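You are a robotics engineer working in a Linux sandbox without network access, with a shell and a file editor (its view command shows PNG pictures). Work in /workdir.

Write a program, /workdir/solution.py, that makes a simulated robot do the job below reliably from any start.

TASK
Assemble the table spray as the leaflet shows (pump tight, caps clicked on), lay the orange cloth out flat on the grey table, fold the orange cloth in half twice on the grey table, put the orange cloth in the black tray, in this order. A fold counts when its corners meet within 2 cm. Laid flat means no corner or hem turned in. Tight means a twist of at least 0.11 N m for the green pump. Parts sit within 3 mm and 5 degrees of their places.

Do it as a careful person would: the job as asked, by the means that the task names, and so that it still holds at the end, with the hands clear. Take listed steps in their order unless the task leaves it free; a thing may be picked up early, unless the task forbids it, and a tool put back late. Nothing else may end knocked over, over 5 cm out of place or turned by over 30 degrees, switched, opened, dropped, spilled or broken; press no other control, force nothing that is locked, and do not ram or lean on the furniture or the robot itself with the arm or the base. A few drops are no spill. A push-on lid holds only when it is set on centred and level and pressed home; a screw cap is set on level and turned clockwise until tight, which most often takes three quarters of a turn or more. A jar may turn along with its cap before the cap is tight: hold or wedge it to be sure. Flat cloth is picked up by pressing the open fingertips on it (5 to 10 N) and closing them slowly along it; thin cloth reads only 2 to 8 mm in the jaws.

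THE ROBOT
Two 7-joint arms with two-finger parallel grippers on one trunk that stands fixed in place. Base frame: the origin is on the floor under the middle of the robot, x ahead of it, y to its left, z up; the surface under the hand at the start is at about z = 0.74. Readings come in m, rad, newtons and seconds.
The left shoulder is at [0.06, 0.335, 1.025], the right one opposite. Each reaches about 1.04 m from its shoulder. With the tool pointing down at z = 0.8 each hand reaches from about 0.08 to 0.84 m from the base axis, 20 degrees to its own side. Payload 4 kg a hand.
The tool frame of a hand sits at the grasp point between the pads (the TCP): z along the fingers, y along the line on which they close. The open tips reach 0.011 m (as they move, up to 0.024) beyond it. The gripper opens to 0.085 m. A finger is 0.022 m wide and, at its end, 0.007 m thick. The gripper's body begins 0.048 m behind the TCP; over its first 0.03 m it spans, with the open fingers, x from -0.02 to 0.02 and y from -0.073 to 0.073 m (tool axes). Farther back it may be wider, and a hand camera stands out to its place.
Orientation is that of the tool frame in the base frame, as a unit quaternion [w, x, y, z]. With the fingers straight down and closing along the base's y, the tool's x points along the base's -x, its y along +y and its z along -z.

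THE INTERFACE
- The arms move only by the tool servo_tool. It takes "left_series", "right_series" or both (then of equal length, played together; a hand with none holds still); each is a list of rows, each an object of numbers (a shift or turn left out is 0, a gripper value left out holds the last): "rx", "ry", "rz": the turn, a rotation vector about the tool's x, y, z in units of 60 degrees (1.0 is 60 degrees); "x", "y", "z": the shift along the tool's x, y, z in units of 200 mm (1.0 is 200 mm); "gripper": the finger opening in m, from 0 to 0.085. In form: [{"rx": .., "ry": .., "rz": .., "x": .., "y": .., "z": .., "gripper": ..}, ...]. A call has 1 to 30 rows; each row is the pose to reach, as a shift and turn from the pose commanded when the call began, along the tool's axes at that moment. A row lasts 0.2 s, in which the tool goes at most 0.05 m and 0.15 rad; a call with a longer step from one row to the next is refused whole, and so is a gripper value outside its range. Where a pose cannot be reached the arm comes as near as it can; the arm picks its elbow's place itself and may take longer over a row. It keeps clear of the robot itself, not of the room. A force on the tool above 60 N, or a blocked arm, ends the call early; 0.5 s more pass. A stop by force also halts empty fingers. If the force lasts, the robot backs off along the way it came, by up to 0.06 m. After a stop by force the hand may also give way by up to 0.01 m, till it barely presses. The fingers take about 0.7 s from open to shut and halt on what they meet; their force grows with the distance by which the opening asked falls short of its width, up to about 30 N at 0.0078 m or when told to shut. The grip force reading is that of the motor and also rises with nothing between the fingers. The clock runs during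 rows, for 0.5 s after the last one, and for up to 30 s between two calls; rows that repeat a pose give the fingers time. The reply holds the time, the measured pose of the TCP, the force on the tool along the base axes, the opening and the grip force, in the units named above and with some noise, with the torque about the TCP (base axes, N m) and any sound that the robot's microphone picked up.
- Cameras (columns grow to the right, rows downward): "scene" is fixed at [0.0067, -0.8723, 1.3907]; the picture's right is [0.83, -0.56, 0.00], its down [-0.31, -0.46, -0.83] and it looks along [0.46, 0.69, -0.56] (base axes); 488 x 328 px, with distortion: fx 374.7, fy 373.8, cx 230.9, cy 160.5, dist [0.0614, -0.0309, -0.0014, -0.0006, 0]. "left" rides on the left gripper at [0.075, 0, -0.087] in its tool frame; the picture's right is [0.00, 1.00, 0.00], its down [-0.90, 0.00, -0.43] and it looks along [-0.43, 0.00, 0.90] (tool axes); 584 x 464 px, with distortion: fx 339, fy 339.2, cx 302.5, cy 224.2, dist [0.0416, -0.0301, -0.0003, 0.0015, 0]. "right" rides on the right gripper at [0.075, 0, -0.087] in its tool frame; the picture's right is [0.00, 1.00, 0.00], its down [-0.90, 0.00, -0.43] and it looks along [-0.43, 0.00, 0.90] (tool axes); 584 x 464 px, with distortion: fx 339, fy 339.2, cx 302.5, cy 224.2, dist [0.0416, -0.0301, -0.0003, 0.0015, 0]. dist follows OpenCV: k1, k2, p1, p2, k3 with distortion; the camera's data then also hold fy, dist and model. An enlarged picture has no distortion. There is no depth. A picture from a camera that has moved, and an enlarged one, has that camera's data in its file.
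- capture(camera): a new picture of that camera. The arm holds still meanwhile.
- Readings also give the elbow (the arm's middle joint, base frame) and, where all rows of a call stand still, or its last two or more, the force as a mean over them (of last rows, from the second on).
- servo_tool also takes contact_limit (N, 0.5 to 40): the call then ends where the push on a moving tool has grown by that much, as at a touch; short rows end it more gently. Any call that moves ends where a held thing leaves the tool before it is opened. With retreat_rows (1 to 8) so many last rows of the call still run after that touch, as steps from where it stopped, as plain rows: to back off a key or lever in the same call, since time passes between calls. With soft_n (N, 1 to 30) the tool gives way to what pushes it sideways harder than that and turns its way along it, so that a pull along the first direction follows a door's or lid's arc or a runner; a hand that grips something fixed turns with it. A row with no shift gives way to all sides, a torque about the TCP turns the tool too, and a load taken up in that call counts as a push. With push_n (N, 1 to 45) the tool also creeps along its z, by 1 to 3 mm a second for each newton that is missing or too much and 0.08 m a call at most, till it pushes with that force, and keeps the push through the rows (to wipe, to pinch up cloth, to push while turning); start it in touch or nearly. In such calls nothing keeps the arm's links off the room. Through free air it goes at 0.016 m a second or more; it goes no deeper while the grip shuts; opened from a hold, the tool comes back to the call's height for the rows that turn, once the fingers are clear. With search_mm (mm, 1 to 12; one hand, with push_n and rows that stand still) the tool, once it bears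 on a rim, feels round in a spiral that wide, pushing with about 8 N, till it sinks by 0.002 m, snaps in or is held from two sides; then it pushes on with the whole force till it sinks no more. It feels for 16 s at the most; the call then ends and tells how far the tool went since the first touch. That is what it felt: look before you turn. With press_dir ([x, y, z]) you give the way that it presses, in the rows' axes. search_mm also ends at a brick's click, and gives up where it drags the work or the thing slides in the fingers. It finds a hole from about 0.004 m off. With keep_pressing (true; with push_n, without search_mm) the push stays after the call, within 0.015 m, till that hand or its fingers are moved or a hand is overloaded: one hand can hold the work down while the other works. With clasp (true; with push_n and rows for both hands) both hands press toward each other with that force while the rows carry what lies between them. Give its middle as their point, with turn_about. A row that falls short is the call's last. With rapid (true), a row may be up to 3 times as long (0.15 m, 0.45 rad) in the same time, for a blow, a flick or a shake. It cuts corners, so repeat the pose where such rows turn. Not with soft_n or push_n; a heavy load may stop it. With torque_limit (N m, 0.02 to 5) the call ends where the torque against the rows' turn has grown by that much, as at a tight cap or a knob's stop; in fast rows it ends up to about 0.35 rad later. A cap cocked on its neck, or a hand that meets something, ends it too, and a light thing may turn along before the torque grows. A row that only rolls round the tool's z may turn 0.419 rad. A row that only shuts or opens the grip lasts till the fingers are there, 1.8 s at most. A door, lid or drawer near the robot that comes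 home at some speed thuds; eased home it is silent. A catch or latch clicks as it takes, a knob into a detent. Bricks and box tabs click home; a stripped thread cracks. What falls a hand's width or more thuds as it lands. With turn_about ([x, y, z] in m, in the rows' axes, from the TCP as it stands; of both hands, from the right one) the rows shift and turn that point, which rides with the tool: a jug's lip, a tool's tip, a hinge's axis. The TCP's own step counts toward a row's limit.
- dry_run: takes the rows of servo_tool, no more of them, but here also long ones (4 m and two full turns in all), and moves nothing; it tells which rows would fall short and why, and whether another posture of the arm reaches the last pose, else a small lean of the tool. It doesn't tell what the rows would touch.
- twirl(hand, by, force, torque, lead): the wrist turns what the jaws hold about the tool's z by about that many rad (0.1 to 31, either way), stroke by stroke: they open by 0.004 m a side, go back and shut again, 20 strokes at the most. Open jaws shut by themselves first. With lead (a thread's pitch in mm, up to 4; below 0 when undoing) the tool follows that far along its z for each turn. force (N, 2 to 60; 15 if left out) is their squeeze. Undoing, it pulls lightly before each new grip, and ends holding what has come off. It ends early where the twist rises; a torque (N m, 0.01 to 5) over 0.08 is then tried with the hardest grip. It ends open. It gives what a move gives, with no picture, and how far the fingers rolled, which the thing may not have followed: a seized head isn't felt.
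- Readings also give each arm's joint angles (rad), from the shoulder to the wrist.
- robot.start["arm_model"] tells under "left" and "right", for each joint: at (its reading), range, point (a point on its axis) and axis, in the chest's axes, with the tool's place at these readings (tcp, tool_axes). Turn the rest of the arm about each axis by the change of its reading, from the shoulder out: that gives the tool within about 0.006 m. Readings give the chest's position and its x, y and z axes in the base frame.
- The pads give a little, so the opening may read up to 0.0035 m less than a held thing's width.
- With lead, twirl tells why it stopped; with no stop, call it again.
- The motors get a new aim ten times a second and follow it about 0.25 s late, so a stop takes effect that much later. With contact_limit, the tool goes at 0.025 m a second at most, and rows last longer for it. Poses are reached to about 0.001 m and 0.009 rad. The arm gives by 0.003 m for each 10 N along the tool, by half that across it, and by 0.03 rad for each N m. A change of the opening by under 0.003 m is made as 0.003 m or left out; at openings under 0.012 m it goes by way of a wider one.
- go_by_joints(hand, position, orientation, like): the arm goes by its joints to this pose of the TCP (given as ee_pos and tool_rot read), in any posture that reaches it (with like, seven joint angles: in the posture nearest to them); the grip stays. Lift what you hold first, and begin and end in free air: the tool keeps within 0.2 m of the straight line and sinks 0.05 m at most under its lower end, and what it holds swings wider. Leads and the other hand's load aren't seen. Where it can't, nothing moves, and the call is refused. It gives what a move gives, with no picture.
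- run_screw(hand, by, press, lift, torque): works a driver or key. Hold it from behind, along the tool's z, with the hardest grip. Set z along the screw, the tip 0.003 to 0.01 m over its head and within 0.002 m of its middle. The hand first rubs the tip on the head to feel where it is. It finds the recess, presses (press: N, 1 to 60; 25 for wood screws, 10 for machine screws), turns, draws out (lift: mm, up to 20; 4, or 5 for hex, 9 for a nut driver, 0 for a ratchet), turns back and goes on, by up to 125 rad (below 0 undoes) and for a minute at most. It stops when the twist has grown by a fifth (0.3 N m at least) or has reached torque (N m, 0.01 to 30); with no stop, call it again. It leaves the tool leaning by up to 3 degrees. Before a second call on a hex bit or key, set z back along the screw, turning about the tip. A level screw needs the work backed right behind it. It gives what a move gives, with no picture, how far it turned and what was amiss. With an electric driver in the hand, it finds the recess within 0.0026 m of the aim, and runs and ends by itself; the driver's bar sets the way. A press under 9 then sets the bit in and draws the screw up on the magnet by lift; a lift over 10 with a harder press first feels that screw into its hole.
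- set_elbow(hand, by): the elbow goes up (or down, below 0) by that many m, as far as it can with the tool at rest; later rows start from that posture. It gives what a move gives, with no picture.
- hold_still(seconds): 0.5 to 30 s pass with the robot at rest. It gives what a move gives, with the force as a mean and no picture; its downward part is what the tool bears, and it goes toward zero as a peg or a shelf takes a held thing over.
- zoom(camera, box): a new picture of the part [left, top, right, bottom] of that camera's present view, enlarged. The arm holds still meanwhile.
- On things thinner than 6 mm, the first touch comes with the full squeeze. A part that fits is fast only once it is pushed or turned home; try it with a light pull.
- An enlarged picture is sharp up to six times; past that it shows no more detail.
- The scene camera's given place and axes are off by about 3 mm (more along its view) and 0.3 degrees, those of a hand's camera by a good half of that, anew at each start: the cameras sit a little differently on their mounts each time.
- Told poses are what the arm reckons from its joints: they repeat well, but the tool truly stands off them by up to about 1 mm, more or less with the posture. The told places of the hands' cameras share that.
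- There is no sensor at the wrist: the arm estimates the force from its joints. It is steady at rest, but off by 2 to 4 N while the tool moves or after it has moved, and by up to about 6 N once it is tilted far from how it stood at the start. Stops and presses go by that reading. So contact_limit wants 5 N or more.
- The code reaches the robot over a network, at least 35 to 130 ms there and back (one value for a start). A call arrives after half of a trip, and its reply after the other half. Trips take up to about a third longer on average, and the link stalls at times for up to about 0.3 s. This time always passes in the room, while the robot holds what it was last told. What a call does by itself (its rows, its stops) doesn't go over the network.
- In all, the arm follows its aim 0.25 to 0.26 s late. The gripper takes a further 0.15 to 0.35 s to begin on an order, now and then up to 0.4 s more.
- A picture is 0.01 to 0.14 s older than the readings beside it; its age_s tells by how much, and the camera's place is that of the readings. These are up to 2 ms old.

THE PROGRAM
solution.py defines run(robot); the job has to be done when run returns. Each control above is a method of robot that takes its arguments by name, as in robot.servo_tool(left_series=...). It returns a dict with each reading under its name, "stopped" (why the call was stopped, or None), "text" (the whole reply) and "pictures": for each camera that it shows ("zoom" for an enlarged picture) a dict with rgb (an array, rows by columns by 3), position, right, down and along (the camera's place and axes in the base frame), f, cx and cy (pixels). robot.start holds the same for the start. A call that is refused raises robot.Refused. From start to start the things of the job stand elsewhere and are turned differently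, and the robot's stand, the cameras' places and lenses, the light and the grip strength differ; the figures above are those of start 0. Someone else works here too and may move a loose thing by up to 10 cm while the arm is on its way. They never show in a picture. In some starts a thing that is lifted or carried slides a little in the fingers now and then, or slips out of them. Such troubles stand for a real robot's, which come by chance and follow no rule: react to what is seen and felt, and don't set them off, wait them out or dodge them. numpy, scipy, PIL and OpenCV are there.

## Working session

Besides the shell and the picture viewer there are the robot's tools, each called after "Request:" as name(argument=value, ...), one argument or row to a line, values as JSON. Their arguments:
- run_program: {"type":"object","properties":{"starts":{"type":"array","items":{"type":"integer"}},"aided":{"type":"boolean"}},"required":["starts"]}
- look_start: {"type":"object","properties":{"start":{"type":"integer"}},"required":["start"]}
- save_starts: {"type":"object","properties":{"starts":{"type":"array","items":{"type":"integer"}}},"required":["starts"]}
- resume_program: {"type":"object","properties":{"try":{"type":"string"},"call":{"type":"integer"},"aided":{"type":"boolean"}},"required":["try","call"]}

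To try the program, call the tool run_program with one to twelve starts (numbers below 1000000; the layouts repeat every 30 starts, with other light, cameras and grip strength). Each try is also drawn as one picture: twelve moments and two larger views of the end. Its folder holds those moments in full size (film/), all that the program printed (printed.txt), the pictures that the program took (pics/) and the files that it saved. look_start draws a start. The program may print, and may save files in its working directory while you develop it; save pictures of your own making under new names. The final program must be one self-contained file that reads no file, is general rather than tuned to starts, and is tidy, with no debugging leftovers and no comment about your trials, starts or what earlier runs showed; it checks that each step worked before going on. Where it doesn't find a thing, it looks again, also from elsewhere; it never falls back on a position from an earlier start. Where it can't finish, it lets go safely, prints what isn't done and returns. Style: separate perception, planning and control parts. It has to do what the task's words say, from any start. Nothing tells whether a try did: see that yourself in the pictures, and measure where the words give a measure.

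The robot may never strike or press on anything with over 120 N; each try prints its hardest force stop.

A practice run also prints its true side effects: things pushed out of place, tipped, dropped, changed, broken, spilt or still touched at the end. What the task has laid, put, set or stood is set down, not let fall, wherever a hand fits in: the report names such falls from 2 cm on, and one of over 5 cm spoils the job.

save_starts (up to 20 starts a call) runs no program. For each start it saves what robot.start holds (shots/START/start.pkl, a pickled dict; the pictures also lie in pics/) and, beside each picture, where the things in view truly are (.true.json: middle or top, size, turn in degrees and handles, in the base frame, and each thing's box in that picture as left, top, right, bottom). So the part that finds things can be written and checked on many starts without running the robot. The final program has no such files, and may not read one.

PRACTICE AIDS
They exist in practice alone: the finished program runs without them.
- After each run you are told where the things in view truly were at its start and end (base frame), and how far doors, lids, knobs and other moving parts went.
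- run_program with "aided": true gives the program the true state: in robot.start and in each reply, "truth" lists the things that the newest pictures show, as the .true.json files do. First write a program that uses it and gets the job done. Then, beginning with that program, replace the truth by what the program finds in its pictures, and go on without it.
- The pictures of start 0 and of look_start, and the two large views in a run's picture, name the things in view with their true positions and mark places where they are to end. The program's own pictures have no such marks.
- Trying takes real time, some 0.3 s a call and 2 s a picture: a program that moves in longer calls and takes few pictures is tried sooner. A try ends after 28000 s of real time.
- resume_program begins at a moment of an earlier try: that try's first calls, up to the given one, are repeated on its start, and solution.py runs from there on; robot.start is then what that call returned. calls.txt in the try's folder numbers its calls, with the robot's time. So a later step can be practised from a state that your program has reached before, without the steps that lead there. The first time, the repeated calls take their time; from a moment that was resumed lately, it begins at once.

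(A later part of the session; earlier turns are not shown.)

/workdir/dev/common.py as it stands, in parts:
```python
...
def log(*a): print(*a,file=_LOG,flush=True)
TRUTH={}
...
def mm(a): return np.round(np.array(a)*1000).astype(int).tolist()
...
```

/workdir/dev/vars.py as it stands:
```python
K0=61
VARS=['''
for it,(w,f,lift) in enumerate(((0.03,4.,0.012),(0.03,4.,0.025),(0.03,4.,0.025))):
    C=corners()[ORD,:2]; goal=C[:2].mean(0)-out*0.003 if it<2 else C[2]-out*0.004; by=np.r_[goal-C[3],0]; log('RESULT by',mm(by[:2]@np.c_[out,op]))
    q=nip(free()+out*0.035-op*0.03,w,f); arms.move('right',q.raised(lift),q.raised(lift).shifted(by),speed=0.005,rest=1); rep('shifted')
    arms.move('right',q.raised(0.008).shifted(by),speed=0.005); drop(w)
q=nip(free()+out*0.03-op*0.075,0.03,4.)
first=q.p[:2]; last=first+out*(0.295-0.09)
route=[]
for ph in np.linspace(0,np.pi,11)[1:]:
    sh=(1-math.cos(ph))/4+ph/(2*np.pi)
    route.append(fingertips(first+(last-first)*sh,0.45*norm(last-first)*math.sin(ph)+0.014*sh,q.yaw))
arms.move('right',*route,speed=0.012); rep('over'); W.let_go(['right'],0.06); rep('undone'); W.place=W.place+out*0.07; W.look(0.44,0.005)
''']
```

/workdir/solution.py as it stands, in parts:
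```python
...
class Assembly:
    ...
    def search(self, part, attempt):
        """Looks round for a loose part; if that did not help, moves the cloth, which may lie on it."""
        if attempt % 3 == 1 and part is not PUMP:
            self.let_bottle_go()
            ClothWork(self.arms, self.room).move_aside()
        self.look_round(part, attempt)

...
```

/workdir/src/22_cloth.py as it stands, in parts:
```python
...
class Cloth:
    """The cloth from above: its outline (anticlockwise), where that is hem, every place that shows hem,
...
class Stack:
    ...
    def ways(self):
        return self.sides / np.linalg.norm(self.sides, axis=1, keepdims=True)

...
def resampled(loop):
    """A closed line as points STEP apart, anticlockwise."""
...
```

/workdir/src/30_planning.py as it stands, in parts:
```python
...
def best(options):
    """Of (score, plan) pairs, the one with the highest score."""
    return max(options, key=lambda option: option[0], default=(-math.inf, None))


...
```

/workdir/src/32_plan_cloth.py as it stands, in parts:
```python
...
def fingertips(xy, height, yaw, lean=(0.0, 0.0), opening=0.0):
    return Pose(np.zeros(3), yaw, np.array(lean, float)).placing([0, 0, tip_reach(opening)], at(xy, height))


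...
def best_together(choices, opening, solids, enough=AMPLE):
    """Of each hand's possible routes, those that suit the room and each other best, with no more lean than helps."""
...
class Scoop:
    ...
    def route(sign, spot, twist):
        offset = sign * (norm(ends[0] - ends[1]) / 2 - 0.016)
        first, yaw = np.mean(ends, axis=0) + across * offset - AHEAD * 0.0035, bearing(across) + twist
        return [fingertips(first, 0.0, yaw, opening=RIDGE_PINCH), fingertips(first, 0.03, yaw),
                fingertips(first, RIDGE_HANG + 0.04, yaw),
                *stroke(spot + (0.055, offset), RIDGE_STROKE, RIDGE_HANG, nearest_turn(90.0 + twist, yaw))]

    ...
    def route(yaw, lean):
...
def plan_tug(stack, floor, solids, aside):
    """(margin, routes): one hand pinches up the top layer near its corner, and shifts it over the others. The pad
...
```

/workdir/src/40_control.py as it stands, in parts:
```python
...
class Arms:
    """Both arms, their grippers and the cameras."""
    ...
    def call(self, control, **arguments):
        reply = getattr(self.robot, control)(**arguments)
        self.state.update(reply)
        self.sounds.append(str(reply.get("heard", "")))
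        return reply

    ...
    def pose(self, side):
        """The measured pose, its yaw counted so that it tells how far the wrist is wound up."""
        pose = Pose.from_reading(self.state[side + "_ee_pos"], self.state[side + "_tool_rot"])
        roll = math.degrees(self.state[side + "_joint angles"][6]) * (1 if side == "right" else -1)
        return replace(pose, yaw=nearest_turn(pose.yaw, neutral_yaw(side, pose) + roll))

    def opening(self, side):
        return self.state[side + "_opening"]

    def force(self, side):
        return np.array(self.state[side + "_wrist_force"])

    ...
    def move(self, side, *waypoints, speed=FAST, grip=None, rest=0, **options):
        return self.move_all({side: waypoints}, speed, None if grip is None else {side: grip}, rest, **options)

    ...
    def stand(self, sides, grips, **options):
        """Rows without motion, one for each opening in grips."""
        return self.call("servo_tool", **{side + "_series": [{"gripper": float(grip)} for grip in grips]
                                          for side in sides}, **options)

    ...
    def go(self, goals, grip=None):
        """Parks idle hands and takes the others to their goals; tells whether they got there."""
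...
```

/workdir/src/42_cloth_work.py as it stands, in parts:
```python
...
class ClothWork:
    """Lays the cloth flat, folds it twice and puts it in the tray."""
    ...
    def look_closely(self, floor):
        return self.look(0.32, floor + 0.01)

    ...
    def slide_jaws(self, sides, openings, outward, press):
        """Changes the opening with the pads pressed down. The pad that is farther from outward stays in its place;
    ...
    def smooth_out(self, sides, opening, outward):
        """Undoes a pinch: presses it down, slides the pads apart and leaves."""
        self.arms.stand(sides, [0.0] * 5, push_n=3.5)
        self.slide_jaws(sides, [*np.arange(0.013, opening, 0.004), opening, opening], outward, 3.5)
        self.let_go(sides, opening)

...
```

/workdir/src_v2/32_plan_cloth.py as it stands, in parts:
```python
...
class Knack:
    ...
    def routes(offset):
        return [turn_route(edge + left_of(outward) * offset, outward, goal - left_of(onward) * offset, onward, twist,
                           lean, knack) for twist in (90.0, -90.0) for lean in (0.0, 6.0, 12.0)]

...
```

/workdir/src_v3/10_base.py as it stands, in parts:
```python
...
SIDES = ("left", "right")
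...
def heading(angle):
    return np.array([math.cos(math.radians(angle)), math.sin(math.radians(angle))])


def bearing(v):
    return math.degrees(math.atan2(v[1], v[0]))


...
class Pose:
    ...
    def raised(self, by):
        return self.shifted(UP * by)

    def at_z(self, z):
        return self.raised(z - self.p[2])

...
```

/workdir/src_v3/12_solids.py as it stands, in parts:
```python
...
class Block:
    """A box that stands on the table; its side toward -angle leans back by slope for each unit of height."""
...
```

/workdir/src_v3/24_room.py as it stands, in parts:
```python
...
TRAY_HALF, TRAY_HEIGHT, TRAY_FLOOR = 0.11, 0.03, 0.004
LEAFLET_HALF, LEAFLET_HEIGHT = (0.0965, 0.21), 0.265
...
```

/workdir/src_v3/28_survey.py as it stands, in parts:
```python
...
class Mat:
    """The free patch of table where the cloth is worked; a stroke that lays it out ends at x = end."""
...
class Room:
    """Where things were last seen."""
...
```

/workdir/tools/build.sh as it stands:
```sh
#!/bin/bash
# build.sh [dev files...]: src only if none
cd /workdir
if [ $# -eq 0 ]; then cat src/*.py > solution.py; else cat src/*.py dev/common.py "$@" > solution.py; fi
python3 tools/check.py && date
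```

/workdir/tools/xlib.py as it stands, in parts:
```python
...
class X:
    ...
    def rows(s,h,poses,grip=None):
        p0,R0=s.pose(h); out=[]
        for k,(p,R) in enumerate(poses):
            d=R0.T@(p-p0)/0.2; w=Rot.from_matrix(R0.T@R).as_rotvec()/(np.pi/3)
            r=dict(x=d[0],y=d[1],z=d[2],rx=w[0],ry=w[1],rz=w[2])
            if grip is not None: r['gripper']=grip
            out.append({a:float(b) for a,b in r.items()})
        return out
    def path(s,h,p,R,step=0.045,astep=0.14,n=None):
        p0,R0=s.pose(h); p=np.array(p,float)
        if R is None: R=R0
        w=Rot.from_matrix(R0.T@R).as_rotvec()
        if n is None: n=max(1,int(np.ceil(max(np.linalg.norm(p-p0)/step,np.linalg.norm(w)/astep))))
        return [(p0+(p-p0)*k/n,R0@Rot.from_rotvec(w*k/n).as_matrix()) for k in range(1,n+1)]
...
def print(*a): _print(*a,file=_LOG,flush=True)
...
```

View /tmp/a.png

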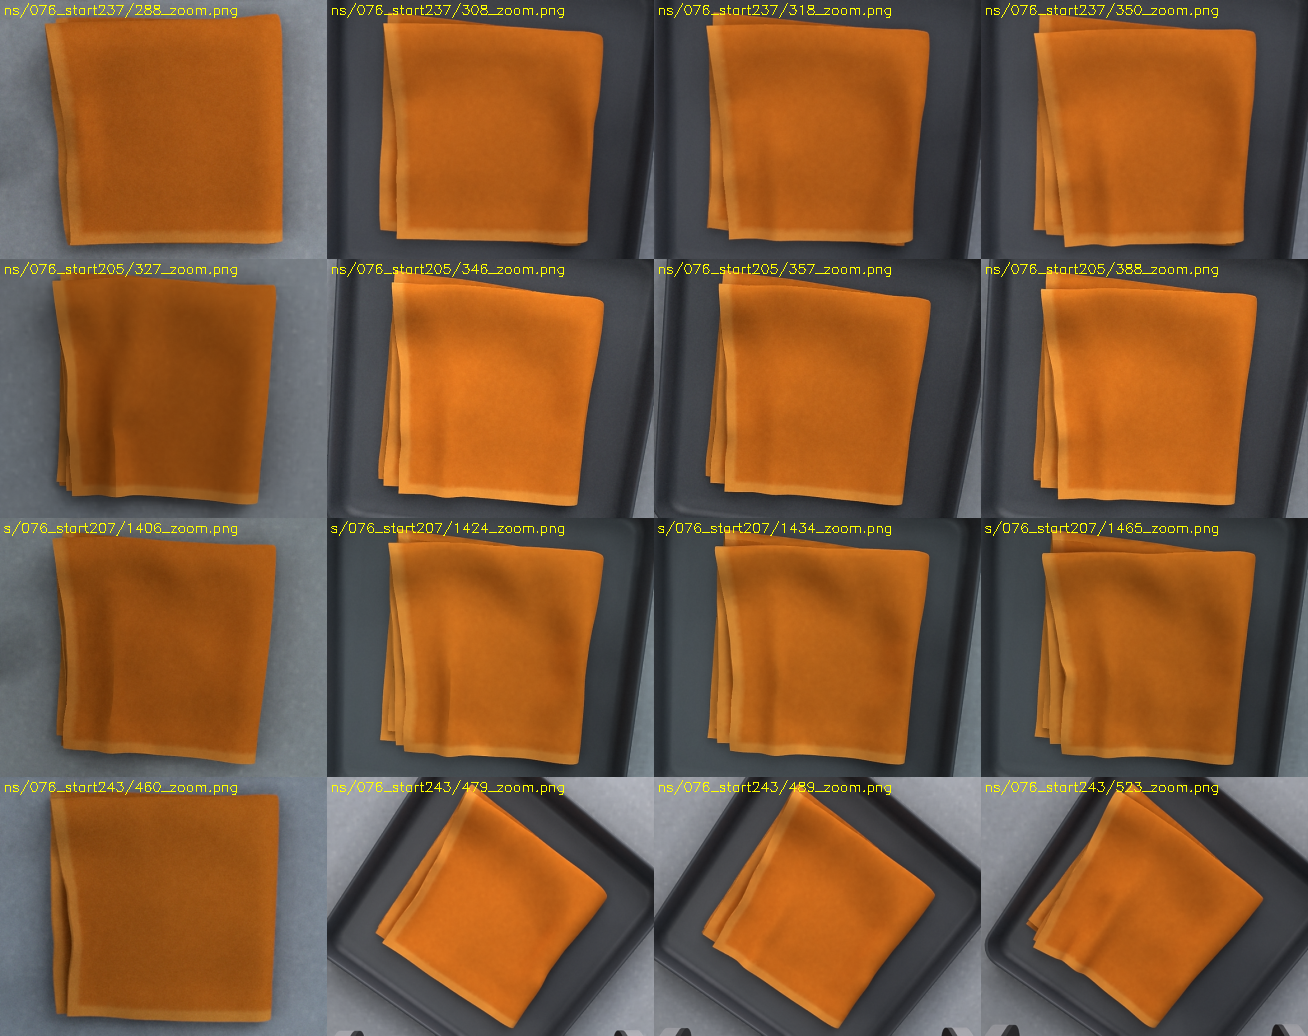

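```bash
cd /workdir; python - <<'E'
import glob,re
for f in sorted(glob.glob('runs/06[36]*/log.txt')):
    out=[];st=''
    for l in open(f):
        if l.startswith('STAGE'):
            st=l.split()[1]
            if st in('f2','st'): out.append('|'+st)
        elif st in('f2','st'):
            if l.startswith('PINCH'): out.append(('p' if 'True' in l else 'X')+re.search(r'\[(.*)\]',l).group(1))
            elif l.startswith('STACK'):
                m=re.search(r'est (\d+) true (\d+)',l); out.append('(%s/%s)'%m.groups() if m else '(None)')
        if l.startswith('ROUND'): out.append('=%s\n     '%l.split()[2][0])
    print(f[5:17],' '.join(out).rstrip())
E
diff <(sed -n '/^class ClothWork/,/^class Assembly/p' runs/066_start150/solution.py) <(sed -n '/^class ClothWork/,/^class Assembly/p' solution.py); diff <(sed -n '/Planning: the cloth/,/Planning: the spray/p' runs/066_start150/solution.py) <(sed -n '/Planning: the cloth/,/Planning: the spray/p' solution.py)
```

```text
063_start152 |f2 p5 (33/32) X30 (32/33) p3 (13/11) p2 (9/8) |st p7 (12/10) X30 (12/10) p3 (8/7) =T
      |f2 p7 (14/20) X30 (13/21) X31 (14/21) X30 (14/30) p3 (20/34) =F
      |f2 p7 (9/14) |st p10 (12/13) p4 (6/7) =T
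063_start154 |f2 p5 (19/22) X30 (20/23) p4 (12/22) X30 (12/23) p3 (14/19) |st p7 (15/18) X30 (16/20) p3 (17/18) p2 (12/18) p4 (13/18) =T
063_start157 =F
      =F
      |f2 p8 (4/18) |st p9 (8/16) =T
063_start158 |f2 p6 (13/16) X30 (15/18) p2 (6/10) |st p9 (11/10) X30 (10/11) =T
      |f2 p6 (15/15) p2 (13/17) X30 (9/13) |st p6 (13/16) X30 (16/21) p5 (20/21) X30 (24/21) X30 (None) =F
      |f2 p7 (13/17) X31 (11/18) p3 (15/18) X30 (15/18) X30 (14/18) |st p8 (26/32) p3 (36/45) p2 (29/25) p4 (28/30) X30 (26/20) =F
063_start159 |f2 p6 (10/10) |st p10 (10/12) =T
      |f2 p7 (14/13) p5 (4/8) |st p6 (16/21) p5 (17/20) X30 (19/21) p3 (20/18) p3 (None) =F
      |f2 p7 (17/20) p3 (13/16) p5 (7/15) |st p7 (10/15) =T
063_start161 =F
      |f2 p6 (17/27) X30 (21/31) X31 (25/37) X30 (19/31) X31 (19/31) |st p7 (25/31) X30 (24/32) X31 (24/32) X30 (25/33) X30 (24/32) =F
      |f2 p6 (17/20) X30 (15/17) X30 (17/17) p5 (9/13) |st p7 (14/15) X30 (16/18) X31 (17/18) X30 (16/19) X30 (16/19) =T
063_start163 |f2 p6 (11/16) p2 (14/21) X30 (15/20) X30 (17/21) p4 (16/21) |st p8 (25/25) p4 (19/20) p4 (11/16) =T
      =F
063_start166 =F
      |f2 p6 (18/19) p3 (8/13) |st p8 (15/18) p3 (7/12) =T
063_start168 |f2 p5 (14/10) X31 (12/11) p3 (7/12) |st p8 (20/15) X31 (17/14) X30 (16/13) X30 (19/13) X30 (19/15) =T
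      |f2 p7 (24/23) p3 (11/15) p4 (11/16) p3 (7/16) |st p6 (15/19) p3 (8/15) =T
063_start171 |f2 p8 (23/24) p3 (11/22) |st p6 (28/23) X29 (27/24) X30 (20/23) =F
      =F
      |f2 p5 (21/23) p3 (11/12) X30 (9/12) |st p6 (12/14) X30 (9/10) =T
063_start173 |f2 p7 (10/14) |st p7 (15/17) X31 (15/17) X30 (16/17) X31 (16/17) X31 (16/17) =T
      |f2 p6 (11/9) |st p6 (13/10) X31 (14/10) X30 (13/10) X30 (13/10) X30 (13/10) =T
063_start179 |f2 p6 (18/19) p3 (12/19) p3 (11/20) p3 (9/19) |st p8 (13/17) p4 (10/15) =T
      |f2 p4 (19/16) p3 (14/14) p3 (14/15) p4 (13/13) p3 (28/25) =F
      =F
      |f2 p6 (24/19) p3 (14/17) p3 (13/18) p2 (13/19) p5 (8/12) |st p7 (19/20) p5 (20/22) X30 (18/20) X30 (19/19) p5 (25/28) =F
066_start150 |f2 p4 (11/19) =F
      |f2 p5 (11/11) |st p10 (12/12) p4 (15/16) X30 (15/18) X31 (17/19) X30 (14/17) =T
066_start151 
066_start153 
066_start155 |f2 p9 (32/24) =F
      |f2 p10 (24/24) =F
      |f2 p6 (9/13) |st p6 (11/12) p3 (6/10) =T
066_start156 |f2 p9 (13/18) =F
      |f2 p5 (5/14) =F
      |f2 p8 (5/13) |st p8 (13/16) p4 (7/16) =T
066_start160 |f2 p4 (22/24) p5 (17/16) p5 (13/16) p5 (21/20) p5 (19/20) =F
      |f2 p8 (19/25) p3 (15/19) p3 (14/18) p3 (11/17) |st p6 (18/19) p3 (14/16) p3 (14/16) p3 (13/14) p4 (13/14) =T
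066_start162 |f2 p4 (6/12) |st p7 (9/11) =T
066_start164 |f2 p7 (9/10) |st p8 (9/10) =T
066_start165 |f2 p6 (14/14) X31 (13/13) X30 (13/13) X30 (14/14) X30 (13/13) |st p6 (14/13) X30 (14/12) X30 (14/13) X30 (12/11) X30 (13/14) =T
066_start167 |f2 p6 (16/16) p4 (12/12) X30 (8/13) |st p8 (12/14) p4 (3/13) =T
066_start169 |f2 p7 (23/18) =F
      |f2 p6 (21/25) =F
      |f2 p7 (15/31) p3 (14/33) |st p6 (16/30) X30 (12/30) X30 (13/30) X30 (13/31) X30 (12/30) =T
066_start170 |f2 p6 (12/29) p3 (15/32) X30 (13/31) p4 (10/28) |st p6 (25/35) p3 (15/31) p4 (20/33) p4 (20/34) p4 (23/36) =F
      |f2 p6 (20/22) p4 (21/22) p4 (19/22) p4 (24/26) p3 (28/36) =F
      |f2 p4 (23/25) p4 (19/22) p4 (25/27) p4 (10/12) |st p6 (13/15) p3 (18/17) p4 (25/20) X30 (20/20) X30 (18/16) =F
      |f2 p6 (9/8) |st p6 (16/18) p3 (11/13) =T
26,27c26,27
< def stroke(end, way, length, hanging, yaw, tilt=np.zeros(2), lean=0.0):
<     """Poses that lay a hanging cloth down: its hem just touches and is drawn along, and the rest follows it."""
---
> def stroke(end, length, hanging, yaw, tilt=np.zeros(2), lean=0.0):
>     """Poses that lay a hanging cloth down, away from the robot: its hem just touches, and the rest follows it."""
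30c30
<     return [fingertips(end - way * back, height, yaw, tilt - way * lean) for back, height, lean in marks]
---
>     return [fingertips(end - AHEAD * back, height, yaw, tilt - AHEAD * lean) for back, height, lean in marks]
34c34
<     return stroke(np.array([mat.end, y]), AHEAD, LAY_STROKE, hanging, yaw, tilt, 15.0)
---
>     return stroke(np.array([mat.end, y]), LAY_STROKE, hanging, yaw, tilt, 15.0)
245c245
<     def route(sign, way, spot, twist):
---
>     def route(sign, spot, twist):
247c247
<         first, yaw = np.mean(ends, axis=0) + across * offset - way * 0.0035, bearing(across) + twist
---
>         first, yaw = np.mean(ends, axis=0) + across * offset - AHEAD * 0.0035, bearing(across) + twist
250c250
<                 *stroke(spot + way * 0.055 + LEFTWARD * offset, way, RIDGE_STROKE, RIDGE_HANG, nearest_turn(90.0 + twist, yaw))]
---
>                 *stroke(spot + (0.055, offset), RIDGE_STROKE, RIDGE_HANG, nearest_turn(90.0 + twist, yaw))]
252c252
<     def rate(way, shift):
---
>     def rate(shift):
254c254
<         margin, routes = best_together({side: [route(sign, way, spot, twist) for twist in (0.0, 180.0)]
---
>         margin, routes = best_together({side: [route(sign, spot, twist) for twist in (0.0, 180.0)]
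261c261
<     return best(rate(way, shift) for way in (AHEAD, -AHEAD) for shift in (0.0, 0.04, -0.04))[1]
---
>     return best(map(rate, (0.0, 0.04, -0.04)))[1]
```

```bash
cd /workdir; python - <<'E'
import glob,re,collections
res=collections.defaultdict(list)
for f in sorted(glob.glob('runs/06[36]*/log.txt')):
    L=open(f).read().split('\n'); st=''
    for i,l in enumerate(L):
        if l.startswith('STAGE'): st=l.split()[1]
        if l.startswith('PLAN tug'):
            j=i+1; rows=[]
            while j<len(L) and not L[j].startswith(('PINCH','STACK','NEAT')): rows.append(L[j]); j+=1
            o=[float(re.search(r' o([\d.e-]+) g',r).group(1)) for r in rows if "'push_n': 4.0" in r]
            z=[re.search(r' [LR] \[(.*?)\]',r).group(1).split(',')[2] for r in rows if "'push_n'" in r]
            if o: res[st].append((f[9:17],round(o[0]*1000,1),[round((float(q)-.74)*1000,1) for q in z[:2]],'True' in L[j]))
for st in res:
    print(st,len(res[st]),sum(r[3] for r in res[st])); print(' '.join('%s%s'%(r[1],'' if r[3] else 'X') for r in res[st]))
print([r for r in res['st']][:40])
E
grep -n -A14 "PLAN tug" runs/066_start165/log.txt | tail -32 | cut -c1-220
```

```text
f2 77 50
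30.3X 30.3 28.8 29.7X 30.0X 30.9X 30.3 29.9X 30.4 30.4X 30.7 29.9X 30.2 29.5 29.9X 29.5X 29.9 29.5X 29.5X 29.5 30.8 29.5 30.4X 30.8X 30.8X 30.4X 30.8X 30.0X 30.4 30.8 30.0X 30.8X 30.4 30.8 30.1X 30.1 30.4 29.5 30.4 30.4 30.8 30.4X 30.7 28.8 28.8 30.7 29.3 28.8 28.8 30.0 29.3 29.3 30.5 4.8 5.3 4.8 4.8 2.7 2.7 2.7 8.8X 8.4X 8.0X 8.0X 3.6 8.1X 2.8 2.9 8.0X 3.6 3.6 4.0 3.6 2.9 3.6 3.6 4.0
st 80 34
30.0X 30.3 29.7 30.4X 29.9 29.9 30.4 29.5X 29.9X 30.2 29.9X 29.9X 29.9 29.9 30.2 29.9X 30.4 30.1X 30.1 30.4 29.6X 30.0X 30.0X 30.4X 29.6X 30.0X 29.6X 30.0X 30.4 29.6 30.4 30.1X 29.5X 30.1X 30.4X 30.4 30.4X 30.4X 29.5X 29.6X 30.4X 30.0X 29.6X 30.0X 30.4X 30.0X 30.0X 29.5 30.5 30.5X 29.5X 30.0 3.6 8.0X 8.0X 7.6X 2.7 4.3 2.7 2.7 2.7 3.6 6.4X 6.4X 6.8X 6.8X 3.9 6.8X 8.0X 8.4X 6.4X 2.9 3.6 4.0 3.6 2.9 4.0 6.8X 8.0X 2.9
[('start152', 30.0, [41.2, 35.9], False), ('start152', 30.3, [36.2, 35.9], True), ('start152', 29.7, [39.5, 35.5], True), ('start154', 30.4, [40.8, 34.6], False), ('start154', 29.9, [37.8, 36.3], True), ('start154', 29.9, [38.3, 36.0], True), ('start154', 30.4, [39.7, 35.6], True), ('start158', 29.5, [39.8, 34.2], False), ('start158', 29.9, [35.3, 34.7], False), ('start158', 30.2, [37.3, 34.8], True), ('start158', 29.9, [37.9, 34.8], False), ('start158', 29.9, [39.6, 35.4], False), ('start158', 29.9, [37.4, 34.6], True), ('start158', 29.9, [39.1, 34.8], True), ('start158', 30.2, [40.3, 34.7], True), ('start158', 29.9, [35.1, 36.0], False), ('start159', 30.4, [35.6, 34.7], True), ('start159', 30.1, [35.2, 34.3], False), ('start159', 30.1, [34.8, 34.4], True), ('start159', 30.4, [36.1, 34.9], True), ('start161', 29.6, [38.7, 35.9], False), ('start161', 30.0, [38.7, 35.5], False), ('start161', 30.0, [41.2, 34.5], False), ('start161', 30.4, [40.9, 34.8], False), ('start161',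 29.6, [40.2, 35.7], False), ('start161', 30.0, [37.5, 35.0], False), ('start161', 29.6, [39.0, 35.5], False), ('start161', 30.0, [40.0, 35.3], False), ('start163', 30.4, [35.9, 35.5], True), ('start163', 29.6, [35.1, 35.5], True), ('start166', 30.4, [34.4, 34.9], True), ('start168', 30.1, [38.1, 36.8], False), ('start168', 29.5, [35.8, 35.5], False), ('start168', 30.1, [38.3, 35.2], False), ('start168', 30.4, [35.3, 35.3], False), ('start168', 30.4, [36.0, 35.3], True), ('start171', 30.4, [41.9, 33.9], False), ('start171', 30.4, [38.5, 37.0], False), ('start171', 29.5, [34.5, 36.0], False), ('start173', 29.6, [42.5, 39.8], False)]
334-  [361] 867.1 servo  R [0.4899, -0.3016, 0.8692] y34 l[0. 0.] J[-0.1, 0.5, -0.2, 1.8, 0.1, 0.8, -2.7] F[2.0, 0.9, 0.3] o0.0304 g0  
335-PINCH False [30]
336-  [362] 872.9 servo  R [0.4839, -0.2985, 0.9557] y180 l[15. -0.] J[-0.4, 0.3, -0.6, 2.0, 0.3, 0.7, -0.4] F[2.5, 1.3, 1.8] o0.0852 g0  
337-SEEN st t 872.9 sides [148, 146, 145, 148] gaps [6, 1, 2, 3] area 0.0213 hem 0.48 168 True | true 0.26 err1 11 err2 13 tray [-4, -2]
338-STACK st short [14, 2] hid [0, 0]  est 14 true 13 3d 16 [[-1,2],[5,0],[1,-2],[12,0]] z [5,8,12,14]
339:PLAN tug 10 ['right']
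340-  [365] 879.4 servo  R [0.4848, -0.3004, 0.8213] y33 l[0. 0.] J[-0.0, 0.6, -0.1, 1.9, 0.1, 0.7, -2.7] F[0.6, 1.6, 0.7] o0.0296 g0  
341-  [366] 881.5 servo {'contact_limit': 15} R [0.4854, -0.2996, 0.7812] y33 l[0. 0.] J[-0.0, 0.7, -0.1, 1.9, 0.1, 0.6, -2.7] F[-0.2, 0.7, 2.5] o0.0296 g0  
342-  [367] 883.5 servo {'push_n': 6.0} R [0.486, -0.2997, 0.7761] y33 l[0. 0.] J[-0.0, 0.7, -0.1, 1.9, 0.1, 0.6, -2.7] F[0.5, 0.8, 2.9] o0.0296 g0  
343-  [368] 890.9 servo {'push_n': 4.0} R [0.4863, -0.2997, 0.7758] y34 l[0. 0.] J[-0.0, 0.7, -0.1, 1.9, 0.1, 0.6, -2.7] F[-1.0, -0.3, 4.0] o0.0068 g10  
344-  [369] 893.2 servo {'push_n': 4.0} R [0.4857, -0.2994, 0.775] y34 l[-0.  0.] J[-0.0, 0.7, -0.1, 1.9, 0.1, 0.6, -2.7] F[1.3, -0.2, 3.3] o0.03 g0  
345-  [370] 894.0 servo  R [0.4857, -0.2993, 0.775] y34 l[-0.  0.] J[-0.0, 0.7, -0.1, 1.9, 0.1, 0.6, -2.7] F[1.3, -0.1, 3.3] o0.03 g0  
346-  [371] 896.2 servo  R [0.486, -0.2991, 0.8691] y34 l[-0.  0.] J[-0.0, 0.5, -0.1, 1.8, 0.1, 0.8, -2.7] F[0.3, 0.7, 0.7] o0.0304 g0  
347-PINCH False [30]
348-  [372] 901.9 servo  R [0.4835, -0.2982, 0.9568] y180 l[15. -0.] J[-0.4, 0.3, -0.6, 2.0, 0.3, 0.7, -0.3] F[1.9, -0.5, 1.4] o0.0852 g0  
349-SEEN st t 901.9 sides [149, 147, 146, 147] gaps [5, 0, 2, 3] area 0.0216 hem 0.49 151 True | true 0.26 err1 10 err2 11 tray [-6, -1]
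350-STACK st short [12, 2] hid [0, 0]  est 12 true 11 3d 13 [[1,2],[7,0],[0,-2],[11,0]] z [5,8,12,14]
351:PLAN tug 10 ['right']
352-  [375] 908.3 servo  R [0.493, -0.2985, 0.8212] y33 l[ 0. -0.] J[0.0, 0.6, -0.1, 1.9, 0.1, 0.7, -2.7] F[0.8, 1.4, 2.4] o0.03 g0  
353-  [376] 910.5 servo {'contact_limit': 15} R [0.4932, -0.2983, 0.7808] y34 l[ 0. -0.] J[0.0, 0.7, -0.1, 1.9, 0.1, 0.6, -2.7] F[1.3, 0.3, 1.2] o0.03 g0  
354-  [377] 912.4 servo {'push_n': 6.0} R [0.4935, -0.2978, 0.7746] y33 l[ 0. -0.] J[0.0, 0.7, -0.1, 1.9, 0.1, 0.6, -2.7] F[0.3, -0.9, 5.4] o0.0304 g0  
355-  [378] 919.8 servo {'push_n': 4.0} R [0.4934, -0.2981, 0.7756] y34 l[-0.  0.] J[-0.0, 0.7, -0.1, 1.9, 0.1, 0.6, -2.7] F[0.9, 0.3, 4.4] o0.0068 g10  
356-  [379] 923.1 servo {'push_n': 4.0} R [0.4933, -0.2982, 0.7749] y34 l[0. 0.] J[-0.0, 0.7, -0.1, 1.9, 0.1, 0.6, -2.7] F[0.3, 0.6, 3.4] o0.0304 g0  
357-  [380] 923.9 servo  R [0.4933, -0.2982, 0.7749] y34 l[0. 0.] J[-0.0, 0.7, -0.1, 1.9, 0.1, 0.6, -2.7] F[0.4, 0.6, 3.4] o0.0304 g0  
358-  [381] 925.8 servo  R [0.4928, -0.2982, 0.869] y34 l[0. 0.] J[-0.0, 0.5, -0.1, 1.8, 0.1, 0.8, -2.7] F[0.8, -0.3, 0.1] o0.0304 g0  
359-PINCH False [30]
360-  [382] 931.6 servo  R [0.4826, -0.2971, 0.9568] y180 l[15. -0.] J[-0.4, 0.3, -0.6, 2.0, 0.3, 0.7, -0.4] F[0.9, 0.8, 0.1] o0.0852 g0  
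361-SEEN st t 931.6 sides [150, 146, 146, 147] gaps [6, 2, 2, 3] area 0.0215 hem 0.48 150 True | true 0.26 err1 10 err2 14 tray [-5, -2]
362-STACK st short [13, 2] hid [0, 2]  est 13 true 14 3d 17 [[-1,3],[5,1],[3,-3],[13,-1]] z [5,8,13,15]
363-NEATENED st 13 14
364-ROUND 0.0145 True 931.6
365-  [385] 934.7 servo  L [0.4097, 0.5412, 1.0402] y180 l[-0.  0.] J[-0.4, 0.3, 0.2, 1.6, -0.1, 1.3, 0.6] F[0.3, -1.3, -0.6] o0.0852 g0 R [0.4107, -0.5399, 1.0406] y180 l[ 0. -0.] J[-0.9, 0.3, -0.4, 1.6, 0.1, 1.3, 0.4] 
```

```bash
cd /workdir; ls -t dev | head -40 | tr '\n' ' '; grep -l -i -E "wipe|rub|brush|stroke_top|drag" dev/* ; cat dev/m3.py; cat dev/b2.py; for r in 205:346 207:1424 237:308 243:479 206:331 208:615 242:907; do python - $r <<'E'
import sys,glob,os
s,p=sys.argv[1].split(':'); d=f'/workdir/runs/076_start{s}'
fs=sorted(int(os.path.basename(f).split('_')[0]) for f in glob.glob(d+'/pics/*.json')); fs=[f for f in fs if f]
pc=[l.split() for l in open(d+'/calls.txt') if l.split()[3] in('capture','zoom')]
print(s,p,pc[fs.index(int(p))])
E
done
```

```text
m1.py m3.py m2.py fake.py common.py b2.py k1.py b1.py st2.py vars.py f5.py f4.py f3.py f2.py st1.py cyc2.py clothrec.py asm1.py turn2.py turn1.py cyc1.py tq.py surv1.py rec.py pinch1.py cloth5.py clothlib.py fold1.py cloth4.py tray1.py cloth3.py cloth2.py cloth1.py starts.py dev/cyc1.py
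dev/k1.py
def colour_cast(p): return np.ones(3)
def run(robot):
    st=dict(robot.start); st.setdefault('pictures',{}); st['pictures']={**dict.fromkeys(SIDES),**st['pictures']}; robot.start=st
    arms=Arms(robot); A=Assembly(arms,None)
    def rel():
        arms.call('capture',camera='left'); t,b=TRUTH['blue cover'],TRUTH['green pump']
        return np.array(t['centre'][:2])-b['centre'][:2], t['foot_top_z'][0]-TABLE_Z-COVER.seat, t['tilt']
    try:
        hover=arms.pose('left'); hover=Pose(hover.p,hover.yaw); r,off,tilt=rel(); centre=hover.shifted(np.r_[-r,0])
        for size,ang,method in TRIALS:
            aim=centre.shifted(np.r_[size*1e-3*heading(ang),0]); A.seated=aim.at_z(TABLE_Z+COVER.seat+COVER.grip)
            arms.move('left',arms.pose('left').at_z(hover.p[2]),speed=0.004); arms.move('left',aim,speed=SLOW); arms.settle('left',aim,0.0003)
            arms.move('left',A.seated,speed=0.004,contact_limit=6); r0=rel(); arms.sounds.clear(); t0=arms.state['time_s']
            method(A); r1=rel()
            log('RESULT',size,ang,method.__name__,'from',mm(r0[0]),mm(r0[1]),r0[2],'to',mm(r1[0]),mm(r1[1]),r1[2],'click',A.clicked(),'short',mm(A.short_of_seat()),'%.0f s'%(arms.state['time_s']-t0))
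            arms.move('left',arms.pose('left').at_z(hover.p[2]+0.01),speed=0.003); r2=rel()
            log('RESULT   pulled',mm(r2[0]),mm(r2[1]-(arms.pose('left').p[2]-A.seated.p[2])),r2[2],arms.opening('left'))
            if arms.opening('left')<0.01 or r2[2]>4 or abs(r2[1]-(arms.pose('left').p[2]-A.seated.p[2]))>0.003: break
            centre=replace(hover,p=np.r_[arms.pose('left').p[:2]-r2[0],hover.p[2]])
    except Exception: log('FAILED',traceback.format_exc())
def real(A): A.click_on(COVER)
Assembly.leave=lambda A,p:None
TRIALS=[(0,0,real),(3.5,0,real),(1.5,90,real),(3.5,90,real),(3.5,180,real),(2,0,real),(3.5,270,real),(4.5,45,real),(0,0,real)]
_run=run
def run(robot):
    try: _run(robot)
    except Exception: log('FAILED',traceback.format_exc()); print('FAILED')
205 346 ['303', '767.5', 's', 'zoom']
207 1424 ['1352', '3643.8', 's', 'zoom']
237 308 ['268', '625.7', 's', 'zoom']
243 479 ['425', '1093.3', 's', 'zoom']
206 331 ['290', '691.6', 's', 'zoom']
208 615 ['560', '1544.0', 's', 'zoom']
242 907 ['841', '2240.2', 's', 'zoom']
```

```bash
cd /workdir; cat dev/st2.py | head -70; echo ------; cat dev/k1.py | head -50; echo -----; cat dev/f5.py | head -60; ls notes* 2>/dev/null
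```

```text
def run(robot):
    arms=Arms(robot); room=true_room(arms); W=ClothWork(arms,room)
    try:
        CTX.update(stage='f2'); W.neaten(0.0); W.stow()
    except Exception: log('FAILED',traceback.format_exc())
------
def run(robot):
    arms=Arms(robot); room=true_room(arms); room.mat=Mat(0.505,0.06); W=ClothWork(arms,room); CTX.update(stage='lay')
    def state(tag):
        c=W.look(); C=corners(); log('RESULT',tag,lies_flat(c),mm([norm(C[1]-C[0]),norm(C[1]-C[2])]),mm(C[1,2]-TABLE_Z),'n',_N[0]); return c
    def tip(c):
        q,g=c.quadrangle(); k=int(np.argmin(np.linalg.norm(q-corners()[1,:2],axis=1))); i=int(np.argmin(np.linalg.norm(c.outline-corners()[1,:2],axis=1)))
        return c.outline[i],unit(c.outline[i]-c.centre),i
    def nip(c,inside,turn,opening,press):
        p,out,_=tip(c); xy=p-out*inside
        m,r=best(best_together({s:[[fingertips(xy,0.0,bearing(out)+turn+t,opening=opening),fingertips(xy+out*0.02,0.02,bearing(out)+turn+t)] for t in(0,180)]},opening,W.solids) for s in SIDES)
        if W.pinch({s:x[0] for s,x in r.items()},opening,press):
            arms.move_all({s:x[1:] for s,x in r.items()},speed=0.01); W.let_go(r,0.04)
    def wipe(c,press):
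        p,out,_=tip(c); yaw=bearing(out)
        m,r=best(best_together({s:[[fingertips(p-out*0.05,0.0,yaw+t),fingertips(p+out*0.03,0.0,yaw+t)] for t in(0,180,90,270)]},0.0,W.solids) for s in SIDES)
        (s,route),=r.items(); o=[x for x in SIDES if x!=s][0]
        hold=fingertips(c.centre-out*0.08,0.0,180.0,opening=0.05)
        log('gap',pair_gap({s:route,o:[hold,hold]},0.05))
        arms.go({s:route[0].raised(0.04),o:hold.raised(0.04)},0.05); arms.grip(s,0.0)
        arms.move(o,hold.raised(0.005),speed=0.012); arms.stand([o],[0.05]*6,push_n=20,keep_pressing=True)
        arms.move(s,route[0].raised(0.005),speed=0.012); arms.stand([s],[0.0]*6,push_n=press)
        arms.move(s,route[1].at_z(arms.pose(s).p[2]),speed=0.005,push_n=press)
        arms.move_all({h:[arms.pose(h).raised(0.06)] for h in SIDES},speed=0.015)
    def squash(c,press,inside,roll):
        p,out,_=tip(c); xy=p-out*inside
        m,r=best(best_together({s:[[fingertips(xy,0.0,t)] for t in(150,180,210)]},0.0,W.solids) for s in SIDES)
        (s,route),=r.items(); arms.go({s:route[0].raised(0.04)},0.0); arms.move(s,route[0].raised(0.008),speed=0.012)
        arms.stand([s],[0.0]*6,push_n=8); arms.stand([s],[0.0]*5,push_n=press)
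        arms.move(s,arms.pose(s).raised(0.06),speed=0.015)
    def relay(c,way,off):
        p,out,i=tip(c); cs=c.true_corners(); n=len(c.outline); j=min((k for k in cs if (way*(k-i))%n>60),key=lambda k:(way*(k-i))%n)
        global ways_to_hold
        old=ways_to_hold; ways_to_hold=lambda cl:[(1.0,(hem_pinch(cl,i+way*off,way),hem_pinch(cl,j,-way)),0.26)]
        plan=plan_lay(c,W.mat,W.solids,W.chance,0,[]); ways_to_hold=old
        log('RESULT plan',plan is not None, plan and W.lay(plan))
    try:
        c=state('start')
        for name,f in (('squash',lambda c:squash(c,40,0.01,0)),('squash',lambda c:squash(c,40,0.018,0)),('relay+',lambda c:relay(c,1,-3)),('relay-',lambda c:relay(c,-1,-3)),('relay+',lambda c:relay(c,1,0)),('relay-',lambda c:relay(c,-1,0))):
            f(c); c=state(name)
            if lies_flat(c): break
    except Exception: log('FAILED',traceback.format_exc())
-----
exec(open('/workdir/dev/vars.py').read())
def run(robot):
    arms=Arms(robot); room=true_room(arms); W=ClothWork(arms,room)
    k=(int(os.path.basename(os.getcwd())[:3])-K0)%len(VARS)
    try:
        CTX.update(stage='f2'); W.look(0.32,0.01); C0=corners(); ORD=list(np.argsort(C0[:,2])); Q=W.corners
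        out=side_toward(Q,-LEFTWARD)[1]; op=left_of(out)*np.sign(left_of(out)@(C0[:,:2].mean(0)-Q.mean(0)))
        def rep(tag):
            C=corners(); d=C[ORD,:2]-C[ORD[:2],:2].mean(0)
            log('RESULT',tag,'jaw',mm(arms.opening('right')),'max',mm(err2()),'lag',mm(d@out),'side',mm(d@op),'z',mm(C[ORD,2]-TABLE_Z),'top',mm(TRUTH['orange cloth']['top_z']-TABLE_Z),'base',mm((C[ORD[:2],:2]-C0[ORD[:2],:2]).mean(0)@np.c_[out,op]))
        rep('start')
        def free(): return corners()[ORD[3],:2]
        def nip(xy,w,f,way=None):
            way=out if way is None else way
            p=fingertips(xy,0.0,nearest_turn(bearing(way)-90,180),opening=w)
            arms.go({'right':p.raised(0.04)},w) if arms.miss('right',p)>0.15 else arms.move('right',p.raised(0.04),grip=w)
            arms.move('right',p.raised(0.015),speed=0.012); arms.stand(['right'],[w]*7,push_n=f)
            W.slide_jaws(['right'],[*np.arange(w,0.012,-0.004)[1:],0.,0.,0.,0.],np.zeros(2),f); rep(f'w{w} f{f} shut')
            return arms.pose('right')
        def drop(w):
            arms.stand(['right'],[0.0]*5,push_n=3.0); W.slide_jaws(['right'],[*np.arange(0.013,w,0.004),w,w],np.zeros(2),3.0)
            arms.move('right',arms.pose('right').raised(0.04),speed=0.012); rep('left')
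        exec(VARS[k],dict(globals(),**locals()))
    except Exception: log('FAILED',traceback.format_exc())
```

```bash
cd /workdir; grep -l "def true_room" dev/*; grep -A16 "def true_room" $(grep -l "def true_room" dev/* | head -1); cat dev/vars.py | cut -c1-260; cat dev/b2.py; cat tools/check.py | head -30; ls -d runs/* | tail -2
```

```text
dev/fake.py
dev/turn1.py
def true_room(arms):
    arms.call('capture',camera='scene'); T=TRUTH
    import glob
    for f in sorted(glob.glob('/workdir/runs/0[1236]*_start%s/*.pkl'%os.getcwd().split('start')[-1]))[:12]:
        for k,x in pickle.load(open(f,'rb'))[1].items(): T.setdefault(k,x)
    t=T['cloth tray']; e=T['grey table']['top'][0]-0.34
    l=T.get('leaflet',dict(centre=[e+0.5,T['grey table']['top'][1]+0.05],yaw=-90)); r=Room(e,T["grey table"]["top"][1]+0.6,Block(np.array(l['centre'][:2]),l['yaw']+90,LEAFLET_HALF,0.265,0.57),Block(np.array(t['top'][:2]),t['yaw'],(0.11,0.11),0.03))
    c=np.array(T['orange cloth']['corners'])[:,:2]
    r.cloth=Cloth(resampled(np.vstack([np.linspace(a,b,30) for a,b in zip(c,np.roll(c,-1,0))])),None,None,None,None,True)
    for p,n in NM.items():
        if n in T: r.note(p,np.array(T[n]['centre'][:2]))
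    r.stand=np.array(T.get('pump stand',T['green pump'])['centre'][:2])
    r.mat=plan_mat(r.edge,r.fixtures())
    return r
K0=61
VARS=['''
for it,(w,f,lift) in enumerate(((0.03,4.,0.012),(0.03,4.,0.025),(0.03,4.,0.025))):
    C=corners()[ORD,:2]; goal=C[:2].mean(0)-out*0.003 if it<2 else C[2]-out*0.004; by=np.r_[goal-C[3],0]; log('RESULT by',mm(by[:2]@np.c_[out,op]))
    q=nip(free()+out*0.035-op*0.03,w,f); arms.move('right',q.raised(lift),q.raised(lift).shifted(by),speed=0.005,rest=1); rep('shifted')
    arms.move('right',q.raised(0.008).shifted(by),speed=0.005); drop(w)
q=nip(free()+out*0.03-op*0.075,0.03,4.)
first=q.p[:2]; last=first+out*(0.295-0.09)
route=[]
for ph in np.linspace(0,np.pi,11)[1:]:
    sh=(1-math.cos(ph))/4+ph/(2*np.pi)
    route.append(fingertips(first+(last-first)*sh,0.45*norm(last-first)*math.sin(ph)+0.014*sh,q.yaw))
arms.move('right',*route,speed=0.012); rep('over'); W.let_go(['right'],0.06); rep('undone'); W.place=W.place+out*0.07; W.look(0.44,0.005)
''']
_run=run
def run(robot):
    try: _run(robot)
    except Exception: log('FAILED',traceback.format_exc()); print('FAILED')
import dis,builtins,os,sys,tempfile,types
src=open('/workdir/solution.py').read(); os.chdir(tempfile.mkdtemp())
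code=compile(src,'solution.py','exec'); m=types.ModuleType('sol'); sys.modules['sol']=m; G=m.__dict__; exec(code,G)
attrs=set(); used=set()
def walk(c):
    for i in dis.get_instructions(c):
        if i.opname=='LOAD_GLOBAL' and i.argval not in G and not hasattr(builtins,i.argval): print('UNDEFINED',i.argval,'in',c.co_name)
    for k in c.co_consts:
        if hasattr(k,'co_code'): walk(k)
walk(code); assert 'run' in G
runs/076_start242
runs/076_start243
```

```bash
cd /workdir; cat > dev/n0.py <<'E'
def colour_cast(p): return np.ones(3)
def setup(robot):
    st=dict(robot.start); st['pictures']={**dict.fromkeys(SIDES),**st.get('pictures',{})}; robot.start=st
    arms=Arms(robot); start=os.getcwd().split('start')[-1]
    for s in SIDES:
        import glob
        f=sorted(glob.glob(f'/workdir/runs/076_start{start}/pics/000_{s}.png'))[0]
        px=cv2.blur(cv2.imread(f)[...,::-1].astype(np.float32),(5,5))[:224].reshape(-1,3)+1; arms.casts[s]=np.median(px/px.mean(1,keepdims=True),0)
    arms.call('capture',camera='scene'); arms.call('capture',camera='right'); T=TRUTH
    t=T['cloth tray']; e=T['grey table']['top'][0]-0.34
    l=T.get('leaflet',dict(centre=[e+0.53,T['grey table']['top'][1]+0.05],yaw=-90)); r=Room(e,T["grey table"]["top"][1]+0.6,Block(np.array(l['centre'][:2]),l['yaw']+90,LEAFLET_HALF,0.265,0.57),Block(np.array(t['top'][:2]),t['yaw'],(0.11,0.11),0.03))
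    c=np.array(T['orange cloth']['corners'])[:,:2]
    r.cloth=Cloth(resampled(np.vstack([np.linspace(a,b,30) for a,b in zip(c,np.roll(c,-1,0))])),None,None,None,None,True)
    r.stand=np.array([0.5,0.5]); r.mat=Mat(0.5,0.0); W=ClothWork(arms,r)
    W.spine=max((heading(r.tray.angle+k) for k in(0,90,180,270)),key=lambda w:-w[1])
    return arms,W
E
cat > dev/n1.py <<'E'
K0=77
def run(robot):
  try:
    arms,W=setup(robot); k=(int(os.path.basename(os.getcwd())[:3])-K0)%3; floor=TRAY_FLOOR
    CTX.update(stage='st'); W.look_closely(floor)
    def tug(press,opening,first):
        stack=W.stack; m,routes=plan_tug(stack,floor,W.solids,np.zeros(2)); (side,route),=routes.items()
        arms.go({side:route[0].raised(0.05)},opening); arms.move(side,route[0].raised(0.01),speed=0.012); arms.stand([side],[opening]*7,push_n=first)
        W.slide_jaws([side],[*np.arange(opening,0.012,-0.004)[1:],0.,0.,0.,0.],(0.,0.),press); log('RESULT tug',press,opening,'jaws',arms.opening(side),'slip',mm(stack.ways@stack.slip))
        arms.move(side,*route[1:],speed=0.005); W.smooth_out([side],opening,-stack.ways[0])
    def rub(press):
        stack=W.stack; spot=stack.top_corner+np.array([0.045,0.03])@stack.ways; goal=spot+stack.slip
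        m,r=best(best_together({s:[[fingertips(spot,floor+0.01,bearing(stack.ways[0])+t),fingertips(goal,floor+0.01,bearing(stack.ways[0])+t)] for t in(90,270)]},0.0,W.solids,0.01) for s in SIDES[::-1])
        (side,route),=r.items(); arms.go({side:route[0].raised(0.04)},0.0); arms.move(side,route[0].raised(0.004),speed=0.012); f0=arms.force(side)[2]
        arms.stand([side],[0.0]*7,push_n=press); z=arms.pose(side).p[2]; log('RESULT rub',press,'slip',mm(stack.ways@stack.slip),'z',mm(z-route[0].p[2]+0.01),'f',f0,arms.force(side)[2])
        arms.move(side,route[1].at_z(z),speed=0.002); arms.move(side,arms.pose(side).raised(0.05),speed=0.012)
    for it in range(4):
        if W.stack is None: break
        (lambda:tug(4.0,0.03,6.0),lambda:rub(3.0+it),lambda:tug(2.5,0.024,4.0))[k]()
        W.look_closely(floor)
  except Exception: log('FAILED',traceback.format_exc())
E
tools/build.sh dev/n0.py dev/n1.py
```

```text
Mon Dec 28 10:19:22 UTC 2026
```

Request:
resume_program(
  try="076_start205",
  call=303,
  aided=true,
)

```text
start 205: the program ran to its end; ended at 818 s after 29 calls; force stops 0; side effects: none; picture: runs/077_start205/film.png
truly, at the start (base frame, m): white mister bottle middle [0.474, 0.353, 0.803], turned 29.0 degrees; yellow neck ring middle [0.69, 0.329, 0.744], turned 149.0 degrees; green pump middle [0.717, 0.233, 0.809], turned -118.0 degrees; spray button middle [0.625, 0.137, 0.748], turned -24.0 degrees; blue cover middle [0.604, 0.271, 0.756], turned -128.0 degrees; orange cloth middle [0.607, 0.002, 0.758], its own corners [[0.703, 0.045, 0.753], [0.68, -0.048, 0.743], [0.635, -0.035, 0.763], [0.457, 0.042, 0.751]], 31% lying open; grey table top [0.73, 0.04, 0.74], turned -90.0 degrees; cloth tray top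 [0.618, -0.324, 0.744], turned -97.0 degrees; black tray middle [0.618, -0.324, 0.755], turned -97.0 degrees
truly, at the end (base frame, m): white mister bottle middle [0.476, 0.353, 0.803], turned 29.0 degrees; yellow neck ring middle [0.476, 0.353, 0.847], turned 75.0 degrees; green pump middle [0.476, 0.353, 0.829], turned -132.0 degrees; spray button middle [0.476, 0.353, 0.889], turned -9.0 degrees; blue cover middle [0.476, 0.353, 0.888], turned -139.0 degrees; orange cloth middle [0.615, -0.298, 0.751], its own corners [[0.557, -0.223, 0.758], [0.561, -0.223, 0.753], [0.572, -0.212, 0.753], [0.571, -0.211, 0.751]], 26% lying open; grey table top [0.73, 0.04, 0.74], turned -90.0 degrees; cloth tray top [0.618, -0.324, 0.744], turned -97.0 degrees; black tray middle [0.618, -0.324, 0.755], turned -97.0 degrees
```

```bash
cd /workdir; grep -h -E "RESULT|STACK|FAILED|Error" runs/077*/log.txt
```

```text
STACK st short [16, 2] hid [9, 18]  est 24 true 19 3d 20 [[1,8],[4,11],[6,5],[18,1]] z [9,10,14,16]
RESULT tug 4.0 0.03 jaws 0.0068 slip [-11, 5]
STACK st short [18, 3] hid [2, 20]  est 27 true 20 3d 21 [[1,9],[3,11],[14,6],[19,2]] z [9,11,13,16]
RESULT tug 4.0 0.03 jaws 0.0072 slip [-16, 5]
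STACK None 19
```

Request:
resume_program(
  try="076_start205",
  call=303,
  aided=true,
)

```text
start 205: the program ran to its end; ended at 818 s after 37 calls; force stops 0; side effects: none; picture: runs/078_start205/film.png
truly, at the start (base frame, m): white mister bottle middle [0.474, 0.353, 0.803], turned 29.0 degrees; yellow neck ring middle [0.69, 0.329, 0.744], turned 149.0 degrees; green pump middle [0.717, 0.233, 0.809], turned -118.0 degrees; spray button middle [0.625, 0.137, 0.748], turned -24.0 degrees; blue cover middle [0.604, 0.271, 0.756], turned -128.0 degrees; orange cloth middle [0.607, 0.002, 0.758], its own corners [[0.703, 0.045, 0.753], [0.68, -0.048, 0.743], [0.635, -0.035, 0.763], [0.457, 0.042, 0.751]], 31% lying open; grey table top [0.73, 0.04, 0.74], turned -90.0 degrees; cloth tray top [0.618, -0.324, 0.744], turned -97.0 degrees; black tray middle [0.618, -0.324, 0.755], turned -97.0 degrees
truly, at the end (base frame, m): white mister bottle middle [0.476, 0.353, 0.803], turned 29.0 degrees; yellow neck ring middle [0.476, 0.353, 0.847], turned 75.0 degrees; green pump middle [0.476, 0.353, 0.829], turned -132.0 degrees; blue cover middle [0.476, 0.353, 0.888], turned -139.0 degrees; orange cloth middle [0.638, -0.292, 0.751], its own corners [[0.578, -0.219, 0.766], [0.585, -0.213, 0.77], [0.587, -0.213, 0.75], [0.584, -0.213, 0.748]], 26% lying open; grey table top [0.73, 0.04, 0.74], turned -90.0 degrees; cloth tray top [0.618, -0.324, 0.744], turned -97.0 degrees; black tray middle [0.618, -0.324, 0.755], turned -97.0 degrees
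```

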